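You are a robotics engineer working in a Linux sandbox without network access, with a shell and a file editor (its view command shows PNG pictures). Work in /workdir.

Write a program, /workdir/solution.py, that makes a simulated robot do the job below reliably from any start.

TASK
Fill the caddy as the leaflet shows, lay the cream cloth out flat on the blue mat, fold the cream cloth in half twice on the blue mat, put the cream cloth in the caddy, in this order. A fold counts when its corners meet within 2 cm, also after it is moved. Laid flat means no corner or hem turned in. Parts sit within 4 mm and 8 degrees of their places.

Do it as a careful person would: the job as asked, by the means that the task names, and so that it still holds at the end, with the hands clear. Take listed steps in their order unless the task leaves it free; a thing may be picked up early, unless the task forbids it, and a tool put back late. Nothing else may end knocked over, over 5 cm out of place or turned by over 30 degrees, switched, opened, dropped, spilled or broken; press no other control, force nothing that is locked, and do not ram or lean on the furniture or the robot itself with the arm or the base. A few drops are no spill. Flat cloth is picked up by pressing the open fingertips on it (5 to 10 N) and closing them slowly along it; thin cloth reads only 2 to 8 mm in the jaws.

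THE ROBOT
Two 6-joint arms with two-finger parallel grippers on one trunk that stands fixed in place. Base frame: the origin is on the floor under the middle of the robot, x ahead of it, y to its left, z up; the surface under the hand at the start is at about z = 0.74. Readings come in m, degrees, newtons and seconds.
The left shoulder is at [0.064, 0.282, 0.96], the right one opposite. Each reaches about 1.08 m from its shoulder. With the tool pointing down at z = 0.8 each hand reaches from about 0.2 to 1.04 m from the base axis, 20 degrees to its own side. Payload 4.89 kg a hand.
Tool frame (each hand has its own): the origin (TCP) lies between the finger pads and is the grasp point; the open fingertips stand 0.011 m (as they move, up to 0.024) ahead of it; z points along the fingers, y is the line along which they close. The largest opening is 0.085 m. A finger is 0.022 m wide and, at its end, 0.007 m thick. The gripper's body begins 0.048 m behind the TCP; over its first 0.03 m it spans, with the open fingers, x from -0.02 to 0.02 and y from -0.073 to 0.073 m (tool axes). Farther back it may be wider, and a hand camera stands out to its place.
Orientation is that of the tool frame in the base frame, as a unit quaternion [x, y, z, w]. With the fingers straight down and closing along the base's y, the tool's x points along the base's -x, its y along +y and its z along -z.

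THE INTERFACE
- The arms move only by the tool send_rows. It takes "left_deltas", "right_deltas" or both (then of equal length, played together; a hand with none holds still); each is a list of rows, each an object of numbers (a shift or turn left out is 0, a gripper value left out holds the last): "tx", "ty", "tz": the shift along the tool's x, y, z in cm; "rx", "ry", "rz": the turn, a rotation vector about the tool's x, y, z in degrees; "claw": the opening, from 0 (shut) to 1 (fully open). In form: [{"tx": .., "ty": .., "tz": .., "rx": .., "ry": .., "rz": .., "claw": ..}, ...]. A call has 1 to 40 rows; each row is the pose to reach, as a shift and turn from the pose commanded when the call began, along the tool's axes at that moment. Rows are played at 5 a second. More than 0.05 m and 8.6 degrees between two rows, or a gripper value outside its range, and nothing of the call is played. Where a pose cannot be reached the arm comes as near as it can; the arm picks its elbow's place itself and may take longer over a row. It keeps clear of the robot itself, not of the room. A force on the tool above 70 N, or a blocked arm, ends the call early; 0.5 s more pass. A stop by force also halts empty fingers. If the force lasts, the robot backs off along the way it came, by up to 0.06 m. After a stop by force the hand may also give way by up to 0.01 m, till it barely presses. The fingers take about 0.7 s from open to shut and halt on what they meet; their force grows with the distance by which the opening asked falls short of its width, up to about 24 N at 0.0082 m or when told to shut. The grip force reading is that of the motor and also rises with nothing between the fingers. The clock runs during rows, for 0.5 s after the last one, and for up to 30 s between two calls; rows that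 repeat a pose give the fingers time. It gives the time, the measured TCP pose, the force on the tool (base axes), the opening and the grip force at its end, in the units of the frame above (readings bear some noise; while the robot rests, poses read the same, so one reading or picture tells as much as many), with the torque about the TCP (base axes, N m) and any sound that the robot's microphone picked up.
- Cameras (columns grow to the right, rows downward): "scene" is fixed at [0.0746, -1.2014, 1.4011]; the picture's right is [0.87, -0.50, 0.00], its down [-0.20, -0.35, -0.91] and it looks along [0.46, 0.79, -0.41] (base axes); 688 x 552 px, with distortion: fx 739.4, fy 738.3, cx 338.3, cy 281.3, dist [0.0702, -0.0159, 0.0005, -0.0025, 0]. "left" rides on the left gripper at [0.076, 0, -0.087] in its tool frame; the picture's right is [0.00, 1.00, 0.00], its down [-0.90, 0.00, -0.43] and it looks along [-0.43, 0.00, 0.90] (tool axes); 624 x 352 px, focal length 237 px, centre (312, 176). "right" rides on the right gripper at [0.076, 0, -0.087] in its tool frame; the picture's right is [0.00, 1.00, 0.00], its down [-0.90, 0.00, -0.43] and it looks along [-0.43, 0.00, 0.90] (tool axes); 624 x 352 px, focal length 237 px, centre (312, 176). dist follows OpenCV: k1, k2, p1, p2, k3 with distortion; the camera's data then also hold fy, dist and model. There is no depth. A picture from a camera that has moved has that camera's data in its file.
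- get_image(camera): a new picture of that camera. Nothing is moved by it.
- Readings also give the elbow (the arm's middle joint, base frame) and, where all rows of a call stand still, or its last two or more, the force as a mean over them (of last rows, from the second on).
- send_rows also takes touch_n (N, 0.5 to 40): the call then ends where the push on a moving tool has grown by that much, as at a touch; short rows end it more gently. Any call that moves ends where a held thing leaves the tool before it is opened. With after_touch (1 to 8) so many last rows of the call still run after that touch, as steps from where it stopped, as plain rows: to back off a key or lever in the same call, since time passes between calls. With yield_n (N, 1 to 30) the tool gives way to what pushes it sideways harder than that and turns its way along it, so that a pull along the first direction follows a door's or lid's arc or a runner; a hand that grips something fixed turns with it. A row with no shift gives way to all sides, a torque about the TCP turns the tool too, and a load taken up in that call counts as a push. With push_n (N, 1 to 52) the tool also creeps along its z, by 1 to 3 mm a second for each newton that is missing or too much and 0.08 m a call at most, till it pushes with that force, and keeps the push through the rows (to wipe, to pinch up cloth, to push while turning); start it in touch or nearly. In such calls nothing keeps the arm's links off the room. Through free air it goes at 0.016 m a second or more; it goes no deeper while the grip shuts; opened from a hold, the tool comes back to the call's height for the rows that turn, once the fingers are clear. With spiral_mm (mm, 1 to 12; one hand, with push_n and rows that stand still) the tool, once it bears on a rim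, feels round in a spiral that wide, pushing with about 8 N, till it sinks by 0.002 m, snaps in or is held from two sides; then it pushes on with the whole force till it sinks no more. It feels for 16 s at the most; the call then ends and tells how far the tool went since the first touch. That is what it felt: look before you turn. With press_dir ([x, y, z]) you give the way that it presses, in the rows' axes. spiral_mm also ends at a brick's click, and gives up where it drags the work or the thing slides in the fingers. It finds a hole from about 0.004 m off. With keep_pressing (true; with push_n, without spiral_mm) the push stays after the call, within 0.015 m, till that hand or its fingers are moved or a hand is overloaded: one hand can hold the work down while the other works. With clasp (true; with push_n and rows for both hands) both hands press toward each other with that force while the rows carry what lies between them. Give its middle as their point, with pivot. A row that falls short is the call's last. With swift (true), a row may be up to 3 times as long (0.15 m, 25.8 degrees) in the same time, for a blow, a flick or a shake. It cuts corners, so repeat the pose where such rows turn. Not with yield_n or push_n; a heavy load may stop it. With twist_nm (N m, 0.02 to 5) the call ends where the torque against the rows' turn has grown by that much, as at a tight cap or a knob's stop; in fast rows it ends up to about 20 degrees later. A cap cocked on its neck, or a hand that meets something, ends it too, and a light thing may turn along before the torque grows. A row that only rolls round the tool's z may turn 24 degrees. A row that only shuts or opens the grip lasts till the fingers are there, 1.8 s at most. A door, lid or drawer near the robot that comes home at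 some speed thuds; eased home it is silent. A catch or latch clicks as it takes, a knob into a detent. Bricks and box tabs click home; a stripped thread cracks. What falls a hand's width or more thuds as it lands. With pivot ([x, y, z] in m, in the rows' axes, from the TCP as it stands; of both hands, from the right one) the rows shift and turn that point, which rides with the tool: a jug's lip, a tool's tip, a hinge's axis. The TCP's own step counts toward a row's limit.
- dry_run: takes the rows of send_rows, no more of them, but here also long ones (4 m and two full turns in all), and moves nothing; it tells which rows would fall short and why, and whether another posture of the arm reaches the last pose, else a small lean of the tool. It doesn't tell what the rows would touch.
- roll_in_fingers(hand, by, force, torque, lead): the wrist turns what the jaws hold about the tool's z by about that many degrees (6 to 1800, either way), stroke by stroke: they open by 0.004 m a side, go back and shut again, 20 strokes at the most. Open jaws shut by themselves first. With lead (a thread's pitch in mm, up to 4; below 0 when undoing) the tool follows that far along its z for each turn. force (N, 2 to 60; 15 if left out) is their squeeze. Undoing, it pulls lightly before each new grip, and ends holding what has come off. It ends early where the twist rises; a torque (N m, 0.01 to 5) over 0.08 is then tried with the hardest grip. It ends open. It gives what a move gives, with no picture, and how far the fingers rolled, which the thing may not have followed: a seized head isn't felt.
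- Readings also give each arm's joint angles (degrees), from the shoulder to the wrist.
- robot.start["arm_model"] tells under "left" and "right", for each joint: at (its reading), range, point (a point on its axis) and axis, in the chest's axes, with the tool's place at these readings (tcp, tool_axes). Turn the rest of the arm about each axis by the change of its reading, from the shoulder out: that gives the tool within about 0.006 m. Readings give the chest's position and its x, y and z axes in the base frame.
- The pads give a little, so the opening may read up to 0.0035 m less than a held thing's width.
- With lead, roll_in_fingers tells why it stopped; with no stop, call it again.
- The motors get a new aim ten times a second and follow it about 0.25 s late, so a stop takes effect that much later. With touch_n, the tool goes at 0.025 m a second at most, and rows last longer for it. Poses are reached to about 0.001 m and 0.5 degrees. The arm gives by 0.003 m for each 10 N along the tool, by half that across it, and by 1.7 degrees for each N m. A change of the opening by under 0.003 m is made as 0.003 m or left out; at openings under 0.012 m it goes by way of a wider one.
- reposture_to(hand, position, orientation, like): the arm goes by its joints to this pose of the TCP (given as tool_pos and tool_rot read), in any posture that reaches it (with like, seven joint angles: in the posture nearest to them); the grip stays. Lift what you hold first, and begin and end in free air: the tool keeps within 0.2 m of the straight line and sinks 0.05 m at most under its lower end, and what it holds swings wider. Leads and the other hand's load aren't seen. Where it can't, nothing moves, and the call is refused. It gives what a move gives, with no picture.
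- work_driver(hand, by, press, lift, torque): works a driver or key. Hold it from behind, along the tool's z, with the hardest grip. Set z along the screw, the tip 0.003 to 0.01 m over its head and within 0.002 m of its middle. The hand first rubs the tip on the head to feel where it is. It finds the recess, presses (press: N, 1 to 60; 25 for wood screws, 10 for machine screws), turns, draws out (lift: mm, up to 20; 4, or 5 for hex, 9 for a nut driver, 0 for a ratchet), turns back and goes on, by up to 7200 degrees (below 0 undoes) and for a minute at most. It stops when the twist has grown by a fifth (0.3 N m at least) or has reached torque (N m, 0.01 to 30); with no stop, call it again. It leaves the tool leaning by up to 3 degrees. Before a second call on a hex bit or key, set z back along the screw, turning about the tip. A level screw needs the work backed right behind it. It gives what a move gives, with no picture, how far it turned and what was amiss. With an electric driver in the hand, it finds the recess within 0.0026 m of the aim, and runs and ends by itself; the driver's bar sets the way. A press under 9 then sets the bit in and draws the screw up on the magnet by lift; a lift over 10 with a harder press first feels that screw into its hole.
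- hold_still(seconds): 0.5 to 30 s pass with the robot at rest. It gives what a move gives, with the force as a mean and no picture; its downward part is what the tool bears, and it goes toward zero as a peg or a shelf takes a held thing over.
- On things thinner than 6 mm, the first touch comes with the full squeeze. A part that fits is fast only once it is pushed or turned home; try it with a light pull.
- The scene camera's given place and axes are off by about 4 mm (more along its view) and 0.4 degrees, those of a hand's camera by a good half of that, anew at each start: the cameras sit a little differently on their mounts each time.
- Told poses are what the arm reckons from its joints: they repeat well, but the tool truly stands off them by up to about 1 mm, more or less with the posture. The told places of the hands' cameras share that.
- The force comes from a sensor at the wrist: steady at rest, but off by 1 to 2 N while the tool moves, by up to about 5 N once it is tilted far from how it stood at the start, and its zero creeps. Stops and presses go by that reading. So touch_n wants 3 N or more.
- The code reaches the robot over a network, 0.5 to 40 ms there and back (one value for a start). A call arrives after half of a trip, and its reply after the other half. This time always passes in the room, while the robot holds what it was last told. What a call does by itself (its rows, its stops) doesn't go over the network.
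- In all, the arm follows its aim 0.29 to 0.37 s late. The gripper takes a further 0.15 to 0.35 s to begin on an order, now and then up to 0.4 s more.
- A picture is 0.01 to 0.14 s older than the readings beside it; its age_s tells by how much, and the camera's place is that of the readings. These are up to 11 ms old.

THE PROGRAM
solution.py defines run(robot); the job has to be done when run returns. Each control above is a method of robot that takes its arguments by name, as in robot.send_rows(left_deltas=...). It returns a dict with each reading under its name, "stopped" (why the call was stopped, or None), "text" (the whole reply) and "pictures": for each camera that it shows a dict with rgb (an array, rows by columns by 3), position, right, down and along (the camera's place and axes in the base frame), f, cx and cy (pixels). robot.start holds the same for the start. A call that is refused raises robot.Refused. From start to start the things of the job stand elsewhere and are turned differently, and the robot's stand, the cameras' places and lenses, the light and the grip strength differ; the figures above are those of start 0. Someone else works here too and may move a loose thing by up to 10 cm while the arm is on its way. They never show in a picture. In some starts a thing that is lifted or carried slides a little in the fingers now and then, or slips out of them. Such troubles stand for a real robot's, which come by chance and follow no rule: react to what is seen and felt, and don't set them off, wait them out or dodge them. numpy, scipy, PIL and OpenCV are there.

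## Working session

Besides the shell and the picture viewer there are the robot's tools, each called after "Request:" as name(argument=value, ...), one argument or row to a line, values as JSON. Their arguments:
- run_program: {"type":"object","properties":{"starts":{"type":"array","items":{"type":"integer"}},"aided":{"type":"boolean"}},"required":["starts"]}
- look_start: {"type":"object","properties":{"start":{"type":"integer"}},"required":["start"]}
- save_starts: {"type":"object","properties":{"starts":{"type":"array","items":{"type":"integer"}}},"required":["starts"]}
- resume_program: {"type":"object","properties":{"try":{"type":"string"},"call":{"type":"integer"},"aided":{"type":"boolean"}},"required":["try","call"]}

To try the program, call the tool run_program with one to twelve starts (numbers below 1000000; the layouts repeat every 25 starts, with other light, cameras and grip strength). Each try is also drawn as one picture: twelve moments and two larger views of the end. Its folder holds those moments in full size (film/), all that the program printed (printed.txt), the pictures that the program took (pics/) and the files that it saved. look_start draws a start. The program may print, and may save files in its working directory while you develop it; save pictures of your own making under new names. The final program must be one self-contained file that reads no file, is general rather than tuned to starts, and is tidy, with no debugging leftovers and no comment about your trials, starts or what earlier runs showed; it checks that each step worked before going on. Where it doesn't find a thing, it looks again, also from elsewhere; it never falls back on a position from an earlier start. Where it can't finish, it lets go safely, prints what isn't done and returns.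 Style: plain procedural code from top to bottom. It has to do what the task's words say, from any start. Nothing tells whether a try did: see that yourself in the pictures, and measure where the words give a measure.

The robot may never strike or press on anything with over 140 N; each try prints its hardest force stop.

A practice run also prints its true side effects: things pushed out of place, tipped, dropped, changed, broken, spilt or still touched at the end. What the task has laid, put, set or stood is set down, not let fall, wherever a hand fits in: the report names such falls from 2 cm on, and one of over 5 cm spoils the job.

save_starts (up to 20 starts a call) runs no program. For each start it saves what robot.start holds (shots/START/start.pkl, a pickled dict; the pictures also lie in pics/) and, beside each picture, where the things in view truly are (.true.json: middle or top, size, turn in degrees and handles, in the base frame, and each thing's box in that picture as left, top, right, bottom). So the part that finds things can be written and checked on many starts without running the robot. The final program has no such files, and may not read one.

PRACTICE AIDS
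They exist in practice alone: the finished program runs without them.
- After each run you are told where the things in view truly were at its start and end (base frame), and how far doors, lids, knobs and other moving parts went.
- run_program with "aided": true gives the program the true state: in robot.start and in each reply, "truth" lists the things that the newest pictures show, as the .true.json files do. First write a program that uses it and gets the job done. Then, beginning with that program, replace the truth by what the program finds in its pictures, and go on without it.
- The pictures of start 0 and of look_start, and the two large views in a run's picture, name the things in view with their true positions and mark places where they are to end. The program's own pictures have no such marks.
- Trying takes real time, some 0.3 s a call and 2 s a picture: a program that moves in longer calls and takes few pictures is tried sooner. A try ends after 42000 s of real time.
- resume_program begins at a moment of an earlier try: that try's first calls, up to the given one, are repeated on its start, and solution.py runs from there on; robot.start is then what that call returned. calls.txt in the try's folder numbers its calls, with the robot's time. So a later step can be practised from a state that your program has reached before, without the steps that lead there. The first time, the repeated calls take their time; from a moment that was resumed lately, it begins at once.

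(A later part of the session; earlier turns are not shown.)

```bash
cd /workdir; cat src/60_cloth.py
```

```text
# ---------------------------------------------------------------- handling cloth

def fingertips(hand, tip, rot, opening):
    """The waypoint that sets the fingertips down on a place. The hand tilts in the pads' plane if it has to reach."""
    ways = []
    for tilt in (0, 5, -5, 10, -10, 15, -15, 20, -20, 25, -25, 30, -30, 35, -35):
        axes = rot * turn('y', tilt)
        place = tip - axes.apply(UP * ahead(opening)) + UP * 0.011 * abs(axes.apply((1, 0, 0))[2])
        ways.append((min(reach_left(hand, place, axes), 0.012), place, axes))
    return *max(ways, key=itemgetter(0))[1:], opening


def tip_of(hand):
    tcp, axes = pose(hand)
    return tcp + axes.apply(UP * ahead(width(hand)))


def cloth_floor(xy):
    """The height of flat cloth under a fingertip at this place."""
    return 0.001 + (MAT_Z if on_mat(xy, 0.012) else TABLE_Z)


def press(spots, opening, force):
    """Presses fingertips on the cloth; spots gives a place and a rotation for each hand."""
    goals = {hand: fingertips(hand, at(xy, cloth_floor(xy)), rot, opening) for hand, (xy, rot) in spots.items()}
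    if min(clearance(place + rot.apply(hand_points(opening))) for place, rot, _ in goals.values()) < 0.003:
        raise Trouble('there is no room for the hands at the cloth')
    together({hand: (place + UP * 0.06, rot, opening) for hand, (place, rot, _) in goals.items()})
    play({hand: stay(hand, opening, 2) for hand in spots})
    together({hand: (place + UP * 0.035, rot, opening) for hand, (place, rot, _) in goals.items()})
    together({hand: (place + UP * 0.003, rot, opening) for hand, (place, rot, _) in goals.items()}, step=0.005, touch_n=7)
    for share in (0.6, 0.6, 0.6, 0.5, 0.4, 0.3):
        play({hand: stay(hand, opening) for hand in spots}, push_n=force)
        log('  press', [(tip_of(h)[2], reading(h, 'contact_force')[2]) for h in spots])
        if all(reading(hand, 'contact_force')[2] > share * force for hand in spots):
            return
    raise Trouble('the fingertips did not meet the cloth')


def holds_cloth(hand):
    return 0.0004 < width(hand) < 0.014 and reading(hand, 'finger_force') > 1.5


def check_hold(hands):
    log('  hold?', [(width(h), reading(h, 'finger_force')) for h in hands])
    if not all(holds_cloth(hand) for hand in hands):
        raise Trouble('the cloth is not in the fingers')


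def shut(hands):
    """Shuts the fingers and eases them off the ground, whose friction keeps them from gripping fully."""
    play({hand: stay(hand, 0, 1) for hand in hands})
    log('  shut', [(width(h), reading(h, 'finger_force')) for h in hands])
    play({hand: [(pose(hand)[0] + UP * 0.003, pose(hand)[1], 0)] * 6 for hand in hands})
    check_hold(hands)


def pinch(spots):
    """Pinches up a ridge of cloth with each hand."""
    press(spots, PINCH, 7)
    play({hand: sum((stay(hand, opening, 1) for opening in (0.027, 0.020, 0.0135)), []) + stay(hand, 0.007, 4)
          for hand in spots}, push_n=7)
    shut(spots)


def drag(spots, shifts, force=4):
    """Presses shut fingertips on the cloth and draws them along, but never from the table against the mat's edge."""
    press({hand: (xy, fingertips(hand, at(xy + shifts[hand], TABLE_Z), rot, 0)[1]) for hand, (xy, rot) in spots.items()},
          0, force)
    goals = {}
    for hand in spots:
        way = np.linspace(0, 1, 30)[:, None] * at(shifts[hand], 0)
        blocked = on_mat(tip_of(hand) + way, 0.013) & ~on_mat(tip_of(hand), 0.009)
        goals[hand] = [(pose(hand)[0] + way[max(np.argmax(blocked) - 1, 0) if blocked.any() else -1], None, None)]
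    move(goals, step=0.008, push_n=force)
    move({hand: [(pose(hand)[0] + UP * 0.04, None, None)] for hand in spots})


def side_by_side(x, y, z, spread, lean=0.0, opening=0.0):
    """Waypoints for both hands, closing along x with their cameras outward."""
    return {hand: fingertips(hand, np.array([x, y + side * spread / 2, z]), turn('y', -lean) * down(-90 * side), opening)
            for hand, side in HANDS.items()}


def together(*stages, **options):
    """Takes the hands through stages, each of which holds a waypoint for each hand."""
    return move({hand: [stage[hand] for stage in stages] for hand in stages[0]}, **options)


def see_cloth(middle):
    """The cloth's outline from both hands' cameras."""
    views = side_by_side(middle[0], middle[1], 0.93, 0.2, opening=FULL_OPEN)
    move({hand: way_to(hand, *view) for hand, view in views.items()})
    outline = cloth_outline(*[look(hand) for hand in HANDS])
    if outline is None:
        raise Trouble('the cloth is not where it was')
    S['cloth'] = outline
    log('  cloth', area_of(outline), cloth_report(corners_of(outline)))
    return outline


# ---------------------------------------------------------------- laying the cloth flat

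def stretch(outline):
    """Draws the far corners of a crumpled or pleated cloth away from the rest and from each other."""
    corners = corners_of(outline)
    x = corners[[0, 3], 0].mean() + CLOTH_SIZE[0] + 0.005
    y = S['mat'][1] - CLOTH_SIZE[1] / 2 if on_mat(corners[2], -0.01) else corners[1, 1] + 0.005
    goals = {'right': (x, y), 'left': (x, y + CLOTH_SIZE[1])}
    starts = {'right': corners[1], 'left': corners[2]}
    near_caddy = min(y, corners[1, 1]) < S['mat'][1] - 0.1
    drag({hand: (starts[hand] - (0.014, 0.02 * side), down(-90 if near_caddy else -90 * side)) for hand, side in HANDS.items()},
         {hand: goals[hand] - starts[hand] for hand in HANDS}, 6)


def lay_out(outline):
    """Hangs the cloth from its far corners and draws it onto the mat. Slanted fingers keep its hem from tucking under."""
    inset = 0.04
    _, right, left, _ = corners_of(outline)
    along = unit(left - right)
    outward = np.array([along[1], -along[0]])
    spots, full = {}, CLOTH_SIZE[1] - 0.003
    for (hand, side), corner in zip(HANDS.items(), (left, right)):
        for margin in (0.024, 0.03, 0.018, 0.036, 0.042, 0.048, 0.054):
            spots[hand] = corner - outward * inset - along * side * margin, down(heading(outward) - 90 * side)
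            if on_mat(spots[hand][0], 0.014) == on_mat(spots[hand][0], -0.006):
                break
        full -= margin
    pinch(spots)
    (x, y), spread = np.mean([tip_of(hand) for hand in HANDS], 0)[:2], np.linalg.norm(tip_of('left') - tip_of('right'))
    full, hang = min(full, spread + 0.03), CLOTH_SIZE[0] - inset - PINCH / 2
    near, middle = S['mat'][:2] - (0.137, 0)
    together({hand: (pose(hand)[0] + UP * 0.03, None, 0) for hand in HANDS},
             side_by_side(x - 0.06, y, 0.77 + hang, min(spread, full)),
             side_by_side(near - 0.03, middle, 0.77 + hang, full), step=0.035)
    log('  hang', [(width(h), reading(h, 'finger_force')) for h in HANDS], cloth_report())
    end = near + hang + 0.02
    together(*[side_by_side(x, middle, z, full, lean) for x, z, lean in
               ((near - 0.02, MAT_Z + hang, 0), (end - 0.08, 0.805, 22), (end, 0.779, 45))], step=0.025)
    together(side_by_side(end - 0.003, middle, 0.756, full, 45), step=0.006)
    slip_off(HANDS)


def smooth(outline):
    """Draws the near corners toward the robot, which pulls out the ridges that the pinches have left."""
    corners = dict(zip(HANDS, corners_of(outline)[[3, 0]]))
    apart = np.clip((CLOTH_SIZE[1] + 0.003 - np.linalg.norm(corners['left'] - corners['right'])) / 2, 0.001, 0.015)
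    drag({hand: (corners[hand] + (0.04, -0.03 * side), down(-90 * side)) for hand, side in HANDS.items()},
         {hand: np.array([S['mat'][0] - 0.168 - corners[hand][0], apart * side]) for hand, side in HANDS.items()})


def is_flat(outline, tolerance):
    """Whether the cloth lies on the mat with its full length and breadth along every line across it."""
    corners = corners_of(outline)
    lacks = []
    for size, (a, b, c, d) in zip(CLOTH_SIZE, (corners, corners[[0, 3, 2, 1]])):
        for share in np.linspace(0.07, 0.93, 9):
            start, end = a + share * (d - a), b + share * (c - b)
            ends = [edge_at(outline, (start + end) / 2, sign * unit(end - start)) for sign in (-1, 1)]
            lacks.append(size - np.linalg.norm(ends[1] - ends[0]))
        lacks += [size - np.linalg.norm(b - a), size - np.linalg.norm(c - d)]
    log('  lacks', np.round(np.array(lacks) * 1000).astype(int))
    return on_mat(corners).all() and max(np.abs(lacks)) < tolerance


def lay_flat(outline):
    corners = corners_of(outline)
    if (on_mat(corners).all() or area_of(outline) < 0.65 * CLOTH_SIZE.prod()
            or np.linalg.norm(corners[2] - corners[1]) < CLOTH_SIZE[1] - 0.045):
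        stretch(outline)
        outline = see_cloth(S['mat'] if on_mat(corners).all() else outline.mean(0) + (0.05, 0.04))
        if is_flat(outline, 0.0095):
            return outline
    lay_out(outline)
    smooth(see_cloth(S['mat']))
    return see_cloth(S['mat'])


# ---------------------------------------------------------------- folding the cloth

def first_fold(outline):
    """Lifts the cloth by the line between its stripes and lays it down doubled, its near end just over the table's edge."""
    corners = corners_of(outline)
    middle = corners.mean(0)
    along = unit(corners[1:3].mean(0) - middle)
    ends = [edge_at(outline, middle, sign * along) - sign * 0.018 * along for sign in (-1, 1)]
    hands = sorted(HANDS, key=lambda hand: reach_left(hand, at(ends[1], 0.8), down()))
    together({hand: fingertips(hand, at(end + (0, 0.1 * HANDS[hand]), 0.9), down(), PINCH) for hand, end in zip(hands, ends)})
    pinch({hand: (end, down(heading(along))) for hand, end in zip(hands, ends)})
    log('  mid', hands, cloth_report(), [tip_of(h) - S['mat'] for h in hands])
    hang, spread = (CLOTH_SIZE[1] - PINCH) / 2, np.linalg.norm(tip_of('left') - tip_of('right'))
    start = min(-0.1 - 0.6 * max(S['mat'][0] - 0.7, 0), S['mat'][1])
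    end = start + hang + 0.02

    def crease_at(y, z, roll=0, opening=0.0):
        near = np.array([S['edge'] + 0.018 - OVERHANG, y, z])
        return {hand: fingertips(hand, tip, down(0, 0, roll), opening)
                for hand, tip in zip(hands, (near, near + turn('z', 1.5).apply((spread, 0, 0))))}

    together({hand: fingertips(hand, at(tip_of(hand), 0.76 + hang), down(), 0) for hand in hands},
             crease_at(start - 0.03, 0.76 + hang), step=0.03)
    log('  hang', [(width(h), reading(h, 'finger_force')) for h in HANDS], cloth_report())
    together(crease_at(start - 0.01, MAT_Z + hang), crease_at(end - 0.05, 0.79, -15), crease_at(end, 0.753, -30), step=0.015)
    log('  laid', cloth_report())
    together(*[crease_at(y, z, -30, 0.015) for y, z in [(end, 0.753)] * 2 + [(end + 0.025, 0.785)]], step=0.015)
    together({hand: fingertips(hand, at(tip_of(hand) + (-0.02, 0.09 * side, 0), 0.86), down(), 0.015)
              for hand, side in HANDS.items()}, step=0.03)
    return see_cloth((S['edge'] + 0.125, end - hang / 2))


def flatwise(tips, z, lean, opening=0.0, yaw=0.0):
    """Waypoints that put the nearer finger's tip of one hand, or of the left and the right one, at their places."""
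    ways = {}
    for (hand, tip), side in zip(tips.items(), (1, -1)):
        rot = turn('z', yaw) * turn('y', -lean) * turn('x', -6 * side * (len(tips) - 1)) * down(-90 * side)
        ways[hand] = at(tip, z) + rot.apply((0, side * opening / 2, -ahead(opening))), rot, opening
    return ways


def scoop(ys, x, z):
    """Takes the cloth's overhanging end by its faces, at a y for each hand. The fingertips end x beyond the edge, at z."""
    def end_at(x, z, opening, lean=SCOOP_LEAN, apart=0.0):
        return flatwise({hand: (S['edge'] + x, y + apart * HANDS[hand]) for hand, y in ys.items()}, z, lean, opening)

    together(end_at(-0.05, 0.84, 0.07, 20, 0.04), end_at(-0.03, 0.76, 0.07), end_at(-0.03, 0.714, 0.07))
    together(*[end_at(-0.003, 0.714, 0.07)] * 2, step=0.012)
    together(end_at(-0.003, 0.732, 0.055), end_at(-0.003, z - 0.001, 0.04),
             *[end_at(x, z, opening) for opening in (0.04, 0.03, 0.02, 0.01, 0.006, 0.006, 0.006)], step=0.008)
    play({hand: stay(hand, 0, 1) for hand in ys})
    log('  scooped', cloth_report())
    check_hold(ys)


def second_fold(outline):
    """Hangs the doubled cloth from its overhanging end, lays its other end at the mat's near edge and folds back onto that."""
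    near = corners_of(outline)[0]
    crease = edge_at(outline, near + (0.03, 0.08), np.array([0, 1.0]))
    grips = {'left': crease[1] - 0.018, 'right': near[1] + 0.017}
    scoop(grips, 0.008, 0.749)
    hang, end = CLOTH_SIZE[0] - 0.018, np.array([S['mat'][0] - MAT_HALF[0], near[1]])

    def held_at(x, height, lean):
        return flatwise({hand: end + (x, y - near[1]) for hand, y in grips.items()}, MAT_Z + height, lean)

    def folded_back(angles):
        return [held_at(0.031 + 0.115 * (1 + np.cos(a)), 0.009 + 0.09 * np.sin(a), np.degrees(a) / 2 - 45)
                for a in np.radians(angles)]

    together(held_at(-0.01, 0.09, 15), held_at(0, hang + 0.02, 0), step=0.02)
    log('  hang', cloth_report())
    together(held_at(0.005, hang - 0.005, 0), held_at(0.095, hang - 0.055, 0), held_at(0.21, 0.11, 0), step=0.015)
    end = end + (0.012, 0)
    together(*folded_back(range(90, 151, 15)), step=0.015)
    seen = cloth_outline(look('right'))
    if seen is not None:
        end = seen[np.argmax(seen @ (-1, -1) - (np.linalg.norm(seen - end, axis=1) > 0.05))]
    log('  end', end - S['mat'][:2], cloth_report())
    together(*folded_back((165, 180)), step=0.01)
    log('  placed', cloth_report())
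    slip_off(HANDS)
    return see_cloth(end + (0.07, 0.085))


def slip_off(hands):
    """Opens the fingers a little and draws them back off the cloth's end."""
    move({hand: [(pose(hand)[0] + UP * rise - pose(hand)[1].apply(UP * back), None, 0.015)
                 for back, rise in [(0, 0.002)] * 3 + [(0.035, 0.002), (0.035, 0.05)]] for hand in hands}, step=0.015)


# ---------------------------------------------------------------- putting the cloth in the caddy

def rake(crease, shift):
    """Pushes the twice folded cloth toward the robot by its crease. Slanted fingers keep it from rolling up."""
    def behind(x, z):
        return fingertips('right', at(crease + (x + 0.003, 0), MAT_Z + z), down(0, 32), FULL_OPEN)

    send('right', *behind(0.024, 0.06))
    move({'right': [behind(0.024, 0.01), behind(0.024, 0.002)]}, step=0.02)
    move({'right': [behind(-shift, 0.002)]}, step=0.008)
    log('  pushed', shift, reading('right', 'contact_force'), cloth_report())
    move({'right': [behind(0.03 - shift, 0.01), behind(0.04 - shift, 0.06)]}, step=0.02)


def take_folded(outline, inset):
    """Pushes the folded cloth till its open side is just over the table's edge, and takes all four layers there."""
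    corners = corners_of(outline)
    crease = np.mean([edge_at(outline, corners.mean(0) + (0, side * 0.046), np.array([1.0, 0])) for side in (-1, 1)], 0)
    gap, least = corners[0, 0] - S['edge'], 0.0175
    shift = gap + least + 0.004 if gap > 0.01 else 0
    for _ in range(6):
        rake(crease, shift)
        pic = look_from('right', np.array([S['edge'] + 0.01, corners[0, 1] + 0.04, 0.9]), down(90, -20))
        outline = cloth_outline(pic)
        if outline is None:
            break
        y = corners_of(outline)[0, 1] + inset
        overhang = overhang_in(pic, y)
        log('  overhang', overhang, cloth_report())
        if overhang > least:
            scoop({'right': y}, 0.001, 0.744)
            if width('right') > 0.0024:
                return np.array([S['edge'] + 0.001, y])
            slip_off(['right'])
            least += 0.003
        shift += max(least + 0.003 - overhang, 0)
    raise Trouble("the folded cloth could not be taken at the table's edge")


def tow(grip, inset):
    """Draws the held cloth, corners first so that neither side catches, over the caddy's wall and onto the bin's floor."""
    place, rot = S['caddy']
    middle, pivot = place + rot.apply(BIN_MIDDLE), np.array([0.085, 0.1 - inset, 0])
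    together(*[flatwise({'right': at(grip, 0) + pivot - turn('z', yaw).apply(pivot) - (0, yaw * 0.0005, 0)},
                        0.755, SCOOP_LEAN - yaw / 10, 0, yaw) for yaw in range(0, 41, 10)], step=0.015)
    log('  turned', tip_of('right') - middle, cloth_report())
    before = rot.inv().apply(tip_of('right') - middle)[1] - 0.02
    way = ((-0.005, 0.28, 0.755, 38, 40), (0, 0.22, 0.775, 38, 40), (0.005, 0.17, 0.795, 38, 40),
           (0.01, 0.09, 0.795, 38, 40), (0.01, 0.04, 0.785, 36, 38), (0.01, -0.01, 0.772, 35, 33),
           (0.005, -0.045, 0.76, 35, 26), (0.001, -0.068, 0.753, 35, 22))
    together(*[flatwise({'right': middle + rot.apply((x, y, 0))}, z, lean, 0, yaw + heading(rot.apply((1, 0, 0))))
               for x, y, z, lean, yaw in way if y < before], step=0.015)
    log('  laid', width('right'), cloth_report())
    check_hold(['right'])
    slip_off(['right'])


def stow(outline):
    inset = 0.025
    locate_caddy()
    tow(take_folded(outline, inset), inset)
    place, rot = S['caddy']
    pic = look_from('right', place + rot.apply(BIN_MIDDLE + (0.02, 0, 0.17)), down(0, -20))
    log('  END', cloth_report())
    if not lies_in_bin(pic):
        raise Trouble('the cloth is not in the bin')


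def folds_in(outline, tolerance):
    """How often the cloth has been folded, by the size of its outline; None if it is neither flat nor neatly folded."""
    size = np.sort(cv2.minAreaRect(np.float32(outline))[1])
    log('  size', size * 1000, area_of(outline) / size.prod())
    if is_flat(outline, tolerance):
        return 0
    for folds, neat in ((1, (0.178, 0.272)), (2, (0.147, 0.176))):
        if (np.abs(size - neat) < 0.028).all() and area_of(outline) > 0.82 * size.prod():
            return folds


def fold_and_stow():
    """Takes the cloth through its steps. After each, the cloth's outline tells which one is due."""
    steps, outline = [lay_flat, first_fold, second_fold, stow], None
    for attempt in range(14):
        try:
            if outline is None:
                locate_cloth()
                outline = see_cloth(S['cloth'].mean(0) + (0.03, 0))
            folds = folds_in(outline, 0.0095 + 0.0005 * attempt)
            S['done'] = 0 if folds is None or folds > S['done'] else folds + 1
            step = steps[S['done']]
            log('STEP', step.__name__)
            S['steps'] = S.get('steps', 0) + 1  # DEV
            if S['steps'] > 9: return  # DEV
            outline = step(outline)
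            if step is stow:
                S['done'] += 1
                return
        except Trouble as trouble:
            print('Trying again:', trouble)
            log('TROUBLE', trouble, [pose(h)[0] for h in HANDS])
            free_hands()
            outline = None
    raise Trouble('the cloth could not be folded and put away')
```

```bash
cd /workdir; cat src/50_parts.py src/90_run.py src/35_findcloth.py
```

```text
# ---------------------------------------------------------------- the survey

def first_found(what, find, hand, views):
    """Looks from one view after the other till find sees the thing."""
    for place, rot in views:
        found = find(look_from(hand, np.array(place), rot))
        if found is not None:
            return found
    raise Trouble(f'the {what} was not found')


def locate_caddy():
    x, y = S['mat'][:2] + (0, -0.35)
    S['caddy'] = first_found('caddy', lambda pic: find_caddy(pic, (x, y), 0.17, np.arange(-30, 31, 3)), 'right',
                             [((x + 0.04, y + dy, 1.04), down(0, lean)) for dy, lean in ((0, -20), (0.1, -20), (-0.05, -5))])
    S['parts'].update({part.name: (seat_of(part), Rot.identity()) for part in PARTS[:S['filled']]})


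def calibrate(hand, outline, place, rot, slack, views):
    """Finds how a camera sits on its mount from views of a known thing. Gives that thing's pose, or None."""
    views = [(within_reach(hand, place + rot.apply(shift), axes), axes, FULL_OPEN) for shift, axes in views]
    send(hand, *views[0])
    pics = []
    for view in views:
        move({hand: [view] * 2})
        pics.append(look(hand))
    place, rot, mount, share = fit_edges(pics, outline, place, rot, slack, mount_slack=(0.003, 0.3), reach=9)
    log('calibrated', hand, mount[:3] * 1000, np.degrees(mount[3:]), share, place)
    if share > 0.6:
        S['mount'][hand] = mount
        return place, rot


def locate_mat():
    S['mat'] = first_found('mat', find_mat, 'right', [((x, y, 1.06), down(0, -20))
                                                      for x, y in ((0.72, -0.15), (0.65, -0.25), (0.78, -0.05))])


def locate_edge():
    x, y = S['mat'][:2]
    S['edge'] = first_found("table's edge", find_edge, 'right',
                            [((x - 0.1, y + dy, z), down(0, -20)) for dy, z in ((-0.06, 0.92), (-0.12, 0.98), (0, 1.02))])
    log('edge', S['edge'] - x)


def locate_cloth():
    x, y = S['mat'][:2]
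    S['cloth'] = first_found('cloth', cloth_outline, 'left',
                             [((x + dx, y + dy, 1.02), down(0, -20)) for dx, dy in ((-0.02, 0.33), (0, 0.1), (0.1, 0.4))])


def note_parts(pic, parts, fallen=False):
    for part in parts:
        found = find_part(pic, part, fallen=fallen) if part.name not in S['parts'] else None
        if found is not None:
            S['parts'][part.name] = found
            log('  saw', part.name, found[0], found[1].apply(UP))


def table_views():
    """Views that between them show the whole table from several sides."""
    views = [('left', 0.06, 0.36, 0, 0), ('left', 0.10, 0.27, 0, 15), ('left', 0.08, 0.44, -20, 15),
             ('left', 0.02, 0.42, 0, -20), ('right', 0.04, 0, 0, -10), ('right', 0.04, -0.35, 0, -10),
             ('left', 0.12, 0.25, 45, 10), ('left', 0.12, 0.48, -45, 10), ('right', 0.06, -0.5, 0, 15),
             ('right', 0.06, 0, 0, 20)]
    return [(hand, at(S['mat'][:2] + (x, y), 1.04), down(yaw, lean)) for hand, x, y, yaw, lean in views]


def survey():
    """Finds the mat, the caddy, the leaflet and the parts."""
    move({hand: [(at(pose(hand)[0], 1.06), None, FULL_OPEN), (np.array([0.65, 0.27 * side, 1.06]), down(), FULL_OPEN)]
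          for hand, side in HANDS.items()})
    locate_mat()
    for _ in range(3):
        locate_caddy()
        caddy = calibrate('right', caddy_outline, *S['caddy'], (0.005, 0.005, 0, 0, 0, 2),
                          [((0.06, 0, 0.22), down(0, -15)), ((0.11, -0.02, 0.15), down(-60)), ((0.13, 0, 0.14), down()),
                           ((0.11, 0.03, 0.15), down(90)), ((0.11, 0.02, 0.15), down(135))])
        if caddy:
            S['caddy'] = caddy
            break
    else:
        raise Trouble('the camera could not be set true on the caddy')
    locate_mat()
    locate_edge()
    x, y = S['mat'][:2]
    S['leaflet'] = first_found('leaflet', find_leaflet, 'right',
                               [((x + 0.03, y + dy, 1.02), down(0, 15)) for dy in (-0.05, 0.08, -0.15)])
    log('mat', S['mat'], 'leaflet', S['leaflet'][0], heading(S['leaflet'][1].apply((1, 0, 0))))
    calibrate('left', mat_outline, S['mat'], Rot.identity(), (0.0007, 0.0007, 0, 0, 0, 0),
              [((0, 0.05, 0.24), down(0, -20)), ((0, 0.02, 0.19), down(-90, -10)), ((0, 0.02, 0.19), down(-45, 5))])
    locate_cloth()
    for hand, place, rot in table_views()[:4]:
        if len(S['parts']) < len(PARTS):
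            note_parts(look_from(hand, place, rot), PARTS)


# ---------------------------------------------------------------- filling the caddy

def search(part):
    """Looks for a part from view after view, whether it stands or lies."""
    views = table_views()
    views.sort(key=lambda view: np.linalg.norm(view[1][:2] - S['lost_at'][:2]) if 'lost_at' in S else 0)
    for hand, place, rot in views:
        note_parts(look_from(hand, place, rot), [part], fallen=True)
        if part.name in S['parts']:
            return True
    return False


def gap_for(part):
    return 2 * part.radius + 0.024


def plan_grip(part, place, rot):
    """The hand and the pose with which to take a part: within reach, clear of the rest, as upright as can be."""
    axis = rot.apply(UP)
    points = hand_points(gap_for(part))
    if stands(rot):
        grips = [(place + axis * part.grip, down(yaw, lean), abs(lean) * 2e-4 + abs(yaw - 45) * 1e-5)
                 for yaw in range(-120, 121, 15) for lean in (0, 15, 30, 40, -15, -30)]
    else:
        tcp = place + axis * min(part.grip, part.height - 0.02)
        tcp[2] = max(tcp[2], floor_at(tcp) + 0.026)
        grips = [(tcp, down(heading(-sign * axis), sign * lean), (40 - lean) * 5e-4 + sign * 1e-3)
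                 for sign in (-1, 1) for lean in (40, 25) if abs(heading(-sign * axis)) < 130]
    plans = []
    for hand in HANDS:
        for tcp, axes, cost in grips:
            reach = min(reach_left(hand, tcp + UP * rise, axes) for rise in (0, 0.145))
            room = clearance(tcp + axes.apply(points) + UP * np.array([0, 0.05, 0.1])[:, None, None], part)
            direct = hand == 'right' and axes.apply(UP)[2] < -0.999 and tcp[1] < S['mat'][1] + MAT_HALF[1]
            if reach > 0 and (direct or hand == 'left' or tcp[1] < S['mat'][1]):
                plans.append((2 * min(reach, 0.015) + min(room, 0.02) - cost + 0.01 * direct, room, hand, tcp, axes, direct))
    if not plans:
        raise Trouble(f'the {part.name} is out of reach')
    best = max(plans, key=itemgetter(0))
    log('  grip', best[2], best[3], 'z', best[4].apply(UP), 'yaw', heading(-best[4].apply((1, 0, 0))), 'room', best[1])
    return best[2:]


def pick_up(part):
    """Takes hold of a part after a close look at it. Gives the hand, and whether it can go straight to the caddy."""
    for _ in range(5):
        place, rot = S['parts'].pop(part.name)
        S['lost_at'] = place
        hand, tcp, axes, direct = plan_grip(part, place, rot)
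        top = max(p[2] for p in (place, place + rot.apply(UP * part.height))) + 0.05
        send(hand, at(tcp, max(top, tcp[2] + 0.06)), axes, gap_for(part))
        pic = look(hand)
        found = find_part(pic, part, near=place, fallen=True)
        if found is None:
            raise Trouble(f'the {part.name} is no longer there')
        if part is STOPPER and under_cloth(pic, found[0]):
            uncover(0)
            raise Trouble('the cloth lay on the stopper')
        shift = middle_of(part, *found) - middle_of(part, place, rot)
        log('  close', found[0], 'shift', shift, 'axis', found[1].apply(UP), truth_of(part, *found))
        if np.linalg.norm(shift) < 0.012 and found[1].apply(UP) @ rot.apply(UP) > 0.98:
            break
        S['parts'][part.name] = found
    else:
        raise Trouble(f'the {part.name} is seen at a new place each time')
    tcp = tcp + shift
    move({hand: [(at(tcp, pose(hand)[0][2] - 0.02), axes, None)]})
    if move({hand: [(tcp, axes, None)]}, step=0.02, touch_n=8):
        raise Trouble(f'the fingers met something on the way to the {part.name}')
    play({hand: stay(hand, ROLL_GRIP * (part is ROLL), 4)})
    log('  width', width(hand), reading(hand, 'finger_force'))
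    if not holds_part(hand) or width(hand) > 2 * part.radius + 0.004:
        raise Trouble(f'the {part.name} is not in the fingers')
    middle, axis, closing = middle_of(part, *found), found[1].apply(UP), axes.apply((0, 1, 0))
    middle -= closing * (closing @ (middle - pose(hand)[0]))
    rot = Rot.align_vectors([axis - closing * (closing @ axis)], [axis])[0] * found[1]
    hold(hand, part, middle - rot.apply(UP * part.height / 2), rot)
    return hand, direct


def holds_part(hand):
    return width(hand) > 0.012 and reading(hand, 'finger_force') > 1.5


def hold(hand, part, place, rot):
    """Notes how the part sits in the hand."""
    tcp, axes = pose(hand)
    S['held'] = hand, part, axes.inv().apply(place - tcp), axes.inv() * rot


def held_pose():
    hand, _, place, rot = S['held']
    tcp, axes = pose(hand)
    return tcp + axes.apply(place), axes * rot


def look_at_held():
    """Corrects how the part sits in the hand from a new picture; gives that picture with the part blanked."""
    hand, part = S['held'][:2]
    pic = look(hand)
    found = find_held(pic, part, pose(hand), *held_pose())
    if not holds_part(hand):
        raise Trouble(f'the {part.name} is no longer in the fingers')
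    if found is None: log('  NOT SEEN in hand')  # DEV
    found = found or held_pose()
    log('  held', (found[0] - held_pose()[0]) * 1000, found[1].apply(UP), truth_of(part, *found))
    hold(hand, part, *found)
    return without(pic, part, *found)


def upright_at(foot, yaw=None):
    """The waypoint at which the held part stands upright with its foot at a place."""
    hand, _, place, rot = S['held']
    axes = Rot.align_vectors([UP], [held_pose()[1].apply(UP)])[0] * pose(hand)[1]
    if yaw is not None:
        axes = turn('z', yaw + 90 - heading(axes.apply((0, 1, 0)))) * axes
    return foot - axes.apply(place), axes, None


def carry(foot, yaw):
    """Carries the held part, upright, to just over a place; it goes only as high as it has to."""
    hand, part = S['held'][:2]
    start, front = held_pose()[0], S['mat'][0] + 0.16
    for rise in np.arange(0.02, 0.15, 0.025):
        z = max(start[2] + rise, foot[2])
        feet = [at(start, z), at((min(start[0], front), start[1]), z), at(foot, z)]
        way = [upright_at(feet[0]), upright_at(feet[1]), upright_at(feet[2], yaw), upright_at(foot, yaw)]
        points = [np.linspace(a + circle((0, 0, 0), part.radius, 8), b + circle((0, 0, 0), part.radius, 8), 30)
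                  for a, b in zip(feet, feet[1:])]
        points += [np.linspace(*[tcp + axes.apply(hand_points(2 * part.radius)) for tcp, axes, _ in leg], 30)
                   for leg in zip(way, way[1:3])]
        if min(clearance(p[2:], part) for p in points) > 0.012:
            break
    log('  carry', rise)
    if not stands(held_pose()[1]):
        way.insert(0, (pose(hand)[0] + UP * 0.055, None, None))
    move({hand: way}, step=0.03)


def let_go():
    hand, part = S['held'][:2]
    S['parts'][part.name] = held_pose()
    del S['held']
    tcp, axes = pose(hand)
    move({hand: stay(hand, gap_for(part)) + [(at(tcp, max(tcp[2] + 0.06, 0.9)), axes, None)]}, step=0.025)


def stand_on_mat():
    """Stands the held part on the middle of the mat, where both hands reach it."""
    hand, part = S['held'][:2]
    foot = S['mat'] + (0, 0.02, 0)
    now = heading(pose(hand)[1].apply((0, 1, 0))) - 90
    yaws = sorted(range(-120, 121, 15), key=lambda yaw: abs((yaw - now + 180) % 360 - 180))

    def merit(yaw):
        tcp, axes, _ = upright_at(foot, yaw)
        return (min(reach_left(hand, tcp + UP * 0.1, axes), 0.01)
                + min(clearance(tcp + axes.apply(hand_points(gap_for(part))), part), 0.03))

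    yaw = max(yaws, key=merit)
    other = 'left' if hand == 'right' else 'right'
    move({other: way_to(other, at((0.6, foot[1] + 0.38 * HANDS[other]), 0.98), down(), FULL_OPEN)})
    carry(foot + UP * 0.02, yaw)
    look_at_held()
    move({hand: [upright_at(foot + UP * 0.008)]})
    if not move({hand: [upright_at(foot - UP * 0.015)]}, step=0.003, touch_n=3):
        raise Trouble(f'the {part.name} did not meet the mat')
    log('  set', held_pose()[0] - foot)
    let_go()
    S['parts'][part.name] = at(S['parts'][part.name][0], MAT_Z), Rot.identity()


def aim_at_seat(part):
    """Looks at the held part and at its seat; gives the place of the seat, or None if the caddy has been moved."""
    pic = look_at_held()
    for seated in PARTS[:min(S['filled'], 3)]:
        pic = without(pic, seated, seat_of(seated), Rot.identity())
    place, rot, _, share = fit_edges([pic], caddy_outline, *S['caddy'], (0.002, 0.002, 0, 0, 0, 0.5), reach=7)
    log('  caddy', (place - S['caddy'][0]) * 1000, share, truth_of(None, place, rot))
    if share < 0.55:
        return None
    S['caddy'] = place, rot
    if part is STOPPER:
        place, rot, _, share = fit_edges([pic], part_outline(ROLL), seat_of(ROLL), Rot.identity(),
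                                         (0.003, 0.003, 0, 0, 0, 0), reach=9)
        log('  roll', (place - seat_of(ROLL)) * 1000, share, truth_of(ROLL, place, rot))
        return at(place, seat_of(part)[2]) if share > 0.4 else None
    return seat_of(part)


def push_home(seat):
    """Pushes on the held part, giving way sideways, for as long as it sinks toward its seat."""
    for _ in range(8):
        before = pose('right')[0][2]
        play({'right': stay('right', None, 6)}, push_n=10, yield_n=1.5)
        log('  push', held_pose()[0] - seat, reading('right', 'contact_force'), reading('right', 'torque'))
        if before - pose('right')[0][2] < 0.001 or held_pose()[0][2] < seat[2]:
            break
    move({'right': [(pose('right')[0] + UP * 0.0003 * reading('right', 'contact_force')[2], None, None)]})


def insert():
    """Puts the part in the right hand into its seat, aiming from over the caddy's plain floor."""
    part = S['held'][1]
    mouth = TABLE_Z + part.mouth
    beside = S['caddy'][1].apply((-0.075, -0.2 * part.seat[1], 0))
    carry(at(seat_of(part) + beside, mouth + 0.015), 90)
    for miss in [np.zeros(3)] * 2 + list(circle((0, 0, 0), 0.001, 4)[:4]):
        move({'right': [upright_at(at(seat_of(part) + beside, mouth + 0.015))]}, step=0.02)
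        seat = aim_at_seat(part)
        if seat is None:
            stand_on_mat()
            locate_caddy()
            raise Trouble('the caddy has been moved')
        move({'right': [upright_at(at(seat + miss, mouth + rise)) for rise in (0.015, 0.008)]}, step=0.02)
        touched = move({'right': [upright_at(seat + miss - UP * 0.012)]}, step=0.004, touch_n=6)
        above = held_pose()[0][2] - seat[2]
        log('  down', touched, above, reading('right', 'contact_force'), reading('right', 'torque'))
        if touched and above > 0.003:
            push_home(seat)
        if touched and held_pose()[0][2] - seat[2] < 0.003 + 0.4 * (mouth - seat[2]):
            let_go()
            return
        move({'right': [(pose('right')[0] + UP * (mouth + 0.012 - held_pose()[0][2]), None, None)]}, step=0.01)
    stand_on_mat()
    raise Trouble(f'the {part.name} does not go in')


def free_hands():
    """Sets down what is held where it is, opens the hands and lifts them apart."""
    if 'held' in S:
        hand = S['held'][0]
        S['lost_at'] = pose(hand)[0]
        if holds_part(hand):
            move({hand: [(at(pose(hand)[0], TABLE_Z + 0.02), None, None)]}, step=0.004, touch_n=4)
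        del S['held']
    low = {hand: (pose(hand)[0], min(width(hand) + 0.024, FULL_OPEN)) for hand in HANDS if pose(hand)[0][2] < 0.92}
    if low:
        apart = 0.08 * (len(low) - 1)
        move({hand: stay(hand, opening) + [(at(tcp + (0, share * apart * HANDS[hand], 0), z), None, opening)
                                           for share, z in ((0.1, tcp[2] + 0.02), (1, 0.93))]
              for hand, (tcp, opening) in low.items()}, step=0.025)


def uncover(sweep):
    """Draws the cloth off the stopper, the only part low enough to lie under it; along y by sweep if none of it shows."""
    locate_cloth()
    low, high = S['cloth'].min(0), S['cloth'].max(0)
    start, shift = (low + high) / 2, np.array([0, sweep])
    for x, y, _ in colour_spots(look('left'), STOPPER)[:1]:
        if np.linalg.norm(S['cloth'] - (x, y), axis=1).min() < 0.03:
            way = np.array([(-1, 0), (0, 1), (0, -1)])[np.argmin([high[0] - x, y - low[1], high[1] - y])]
            start, shift = (x, y) + 0.09 * way, 0.045 * way
    log('  uncover', start, shift, cloth_report())
    drag({'left': (start, down())}, {'left': shift})
    S['lost_at'] = at(start - shift, TABLE_Z)
    locate_cloth()
    log('  uncovered', cloth_report())


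def put_in_caddy(part):
    sweeps = iter((-0.07, -0.07, 0.14, 0.07, 0.07))
    for _ in range(12):
        try:
            if part.name not in S['parts'] and not search(part):
                if part is STOPPER:
                    uncover(next(sweeps, 0))
                raise Trouble(f'the {part.name} was not found')
            hand, direct = pick_up(part)
            if not direct:
                stand_on_mat()
                continue
            insert()
            move({'right': [(pose('right')[0] + (0, -0.02, 0.02), None, FULL_OPEN)]})
            if is_seated(look('right'), part):
                S['parts'][part.name] = seat_of(part), Rot.identity()
                log('  in', truth_of(part, seat_of(part), Rot.identity()))
                return
            del S['parts'][part.name]
        except Trouble as trouble:
            print('Trying again:', trouble)
            log('TROUBLE', trouble, [pose(h)[0] for h in HANDS])
            free_hands()
            S['troubles'] = S.get('troubles', 0) + 1  # DEV
            if S['troubles'] > 4: raise  # DEV
    raise Trouble(f'the {part.name} could not be put in')


def fill_caddy():
    for part in PARTS:
        log('PART', part.name)
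        put_in_caddy(part)
        S['filled'] += 1


# ---------------------------------------------------------------- the job

def run(robot):
    S.clear()
    S.update(robot=robot, now=robot.start, mount={hand: np.zeros(6) for hand in HANDS}, parts={}, filled=0, done=0)
    try:
        survey()
        fill_caddy()
        fold_and_stow()
    except Exception as trouble:
        import traceback; log('GAVE UP', traceback.format_exc())  # DEV
        print('Stopped:', trouble)
    try:
        free_hands()
    except Trouble as trouble:
        print('The hands could not be lifted clear:', trouble)
    left = [f'put the {part.name} in the caddy' for part in PARTS[S['filled']:]] + CLOTH_STEPS[S['done']:]
    print('Not done: ' + '; '.join(left) if left else 'Done.')


# ---------------------------------------------------------------- finding the cloth

def cloth_outline(*pics):
    """The outline of the cloth on the table and the mat, as points a millimetre apart; None if it isn't seen.

    Each place is judged from the nearest camera that sees it."""
    points = at((S['edge'], S['mat'][1]), MAT_Z) + grid(np.arange(0.005, 0.5, 0.001), np.arange(-0.23, 0.62, 0.001), [0.001])[:, :, 0]
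    covers, distances = [], []
    for pic in pics:
        uv = project(pic, points)
        maps = {name: sample(values * pic['clear'], uv) for name, values in pic['maps'].items()}
        stripes = maps['table'] + maps['orange'] + maps['brown'] + 0.5 * maps['white']
        covers.append(maps['cloth'] + stripes * on_mat(points, -0.003))
        distances.append(np.linalg.norm(points - pic['position'], axis=-1) + (sample(pic['clear'], uv) < 0.99))
    cover = np.choose(np.argmin(distances, 0), covers)
    mask = cv2.morphologyEx(np.uint8(cover > 0.5), cv2.MORPH_OPEN, np.ones((3, 3)))
    mask = cv2.morphologyEx(mask, cv2.MORPH_CLOSE, cv2.getStructuringElement(cv2.MORPH_ELLIPSE, (25, 25)))
    contours, _ = cv2.findContours(mask, cv2.RETR_EXTERNAL, cv2.CHAIN_APPROX_NONE)
    contour = max(contours, key=cv2.contourArea, default=None)
    if contour is None or cv2.contourArea(contour) < 5000:
        return None
    return points[contour[:, 0, 1], contour[:, 0, 0], :2]


def area_of(outline):
    return cv2.contourArea(np.float32(outline))


def corners_of(outline):
    """The near right, far right, far left and near left corner of an outline."""
    slant = (cv2.minAreaRect(np.float32(outline))[2] + 45) % 90 - 45
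    diagonals = turn('z', slant).apply([(-1, -1, 0), (1, -1, 0), (1, 1, 0), (-1, 1, 0)])[:, :2]
    return np.array([outline[reach > reach.max() - 0.0008].mean(0) for reach in diagonals @ outline.T])


def edge_at(outline, point, direction):
    """The outermost place at which a line from a point in some direction meets the outline."""
    along, across = (outline - point) @ direction, (outline - point) @ (-direction[1], direction[0])
    return point + direction * along[np.abs(across) < max(0.003, np.abs(across).min() + 0.001)].max()


def overhang_in(pic, y):
    """How far the cloth, which is brighter than table and floor but for its stripes, reaches beyond the table's edge near some y."""
    reaches = np.arange(-0.085, 0.045, 0.001)
    points = grid(S['edge'] - reaches, y + np.arange(-0.03, 0.031, 0.002), [TABLE_Z])[:, :, 0]
    brightness = np.percentile(sample(np.float32(pic['tint'][..., 2]), project(pic, points)), 60, axis=1)
    return reaches[np.argmax(brightness < np.median(brightness[:25]) - 0.3)]


def lies_in_bin(pic):
    """Whether the cloth covers as much of the bin's floor as it should, and none of the walls."""
    place, rot = S['caddy']
    floor = BIN_MIDDLE + grid(*[np.linspace(-half, half, 30) for half in BIN_HALF - 0.008], [0])[:, :, 0]
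    walls = np.array([run + normal * 0.008 for normal, run in rectangle_sides(CADDY_HALF, RIM_Z, 0.015)])
    inside, outside = (np.mean(sample(pic['maps']['cloth'] * pic['clear'], project(pic, place + points @ rot.as_matrix().T)) > 0.5)
                       for points in (floor, walls))
    log('  in bin', inside, outside)
    return inside > 0.2 and outside < 0.02
```

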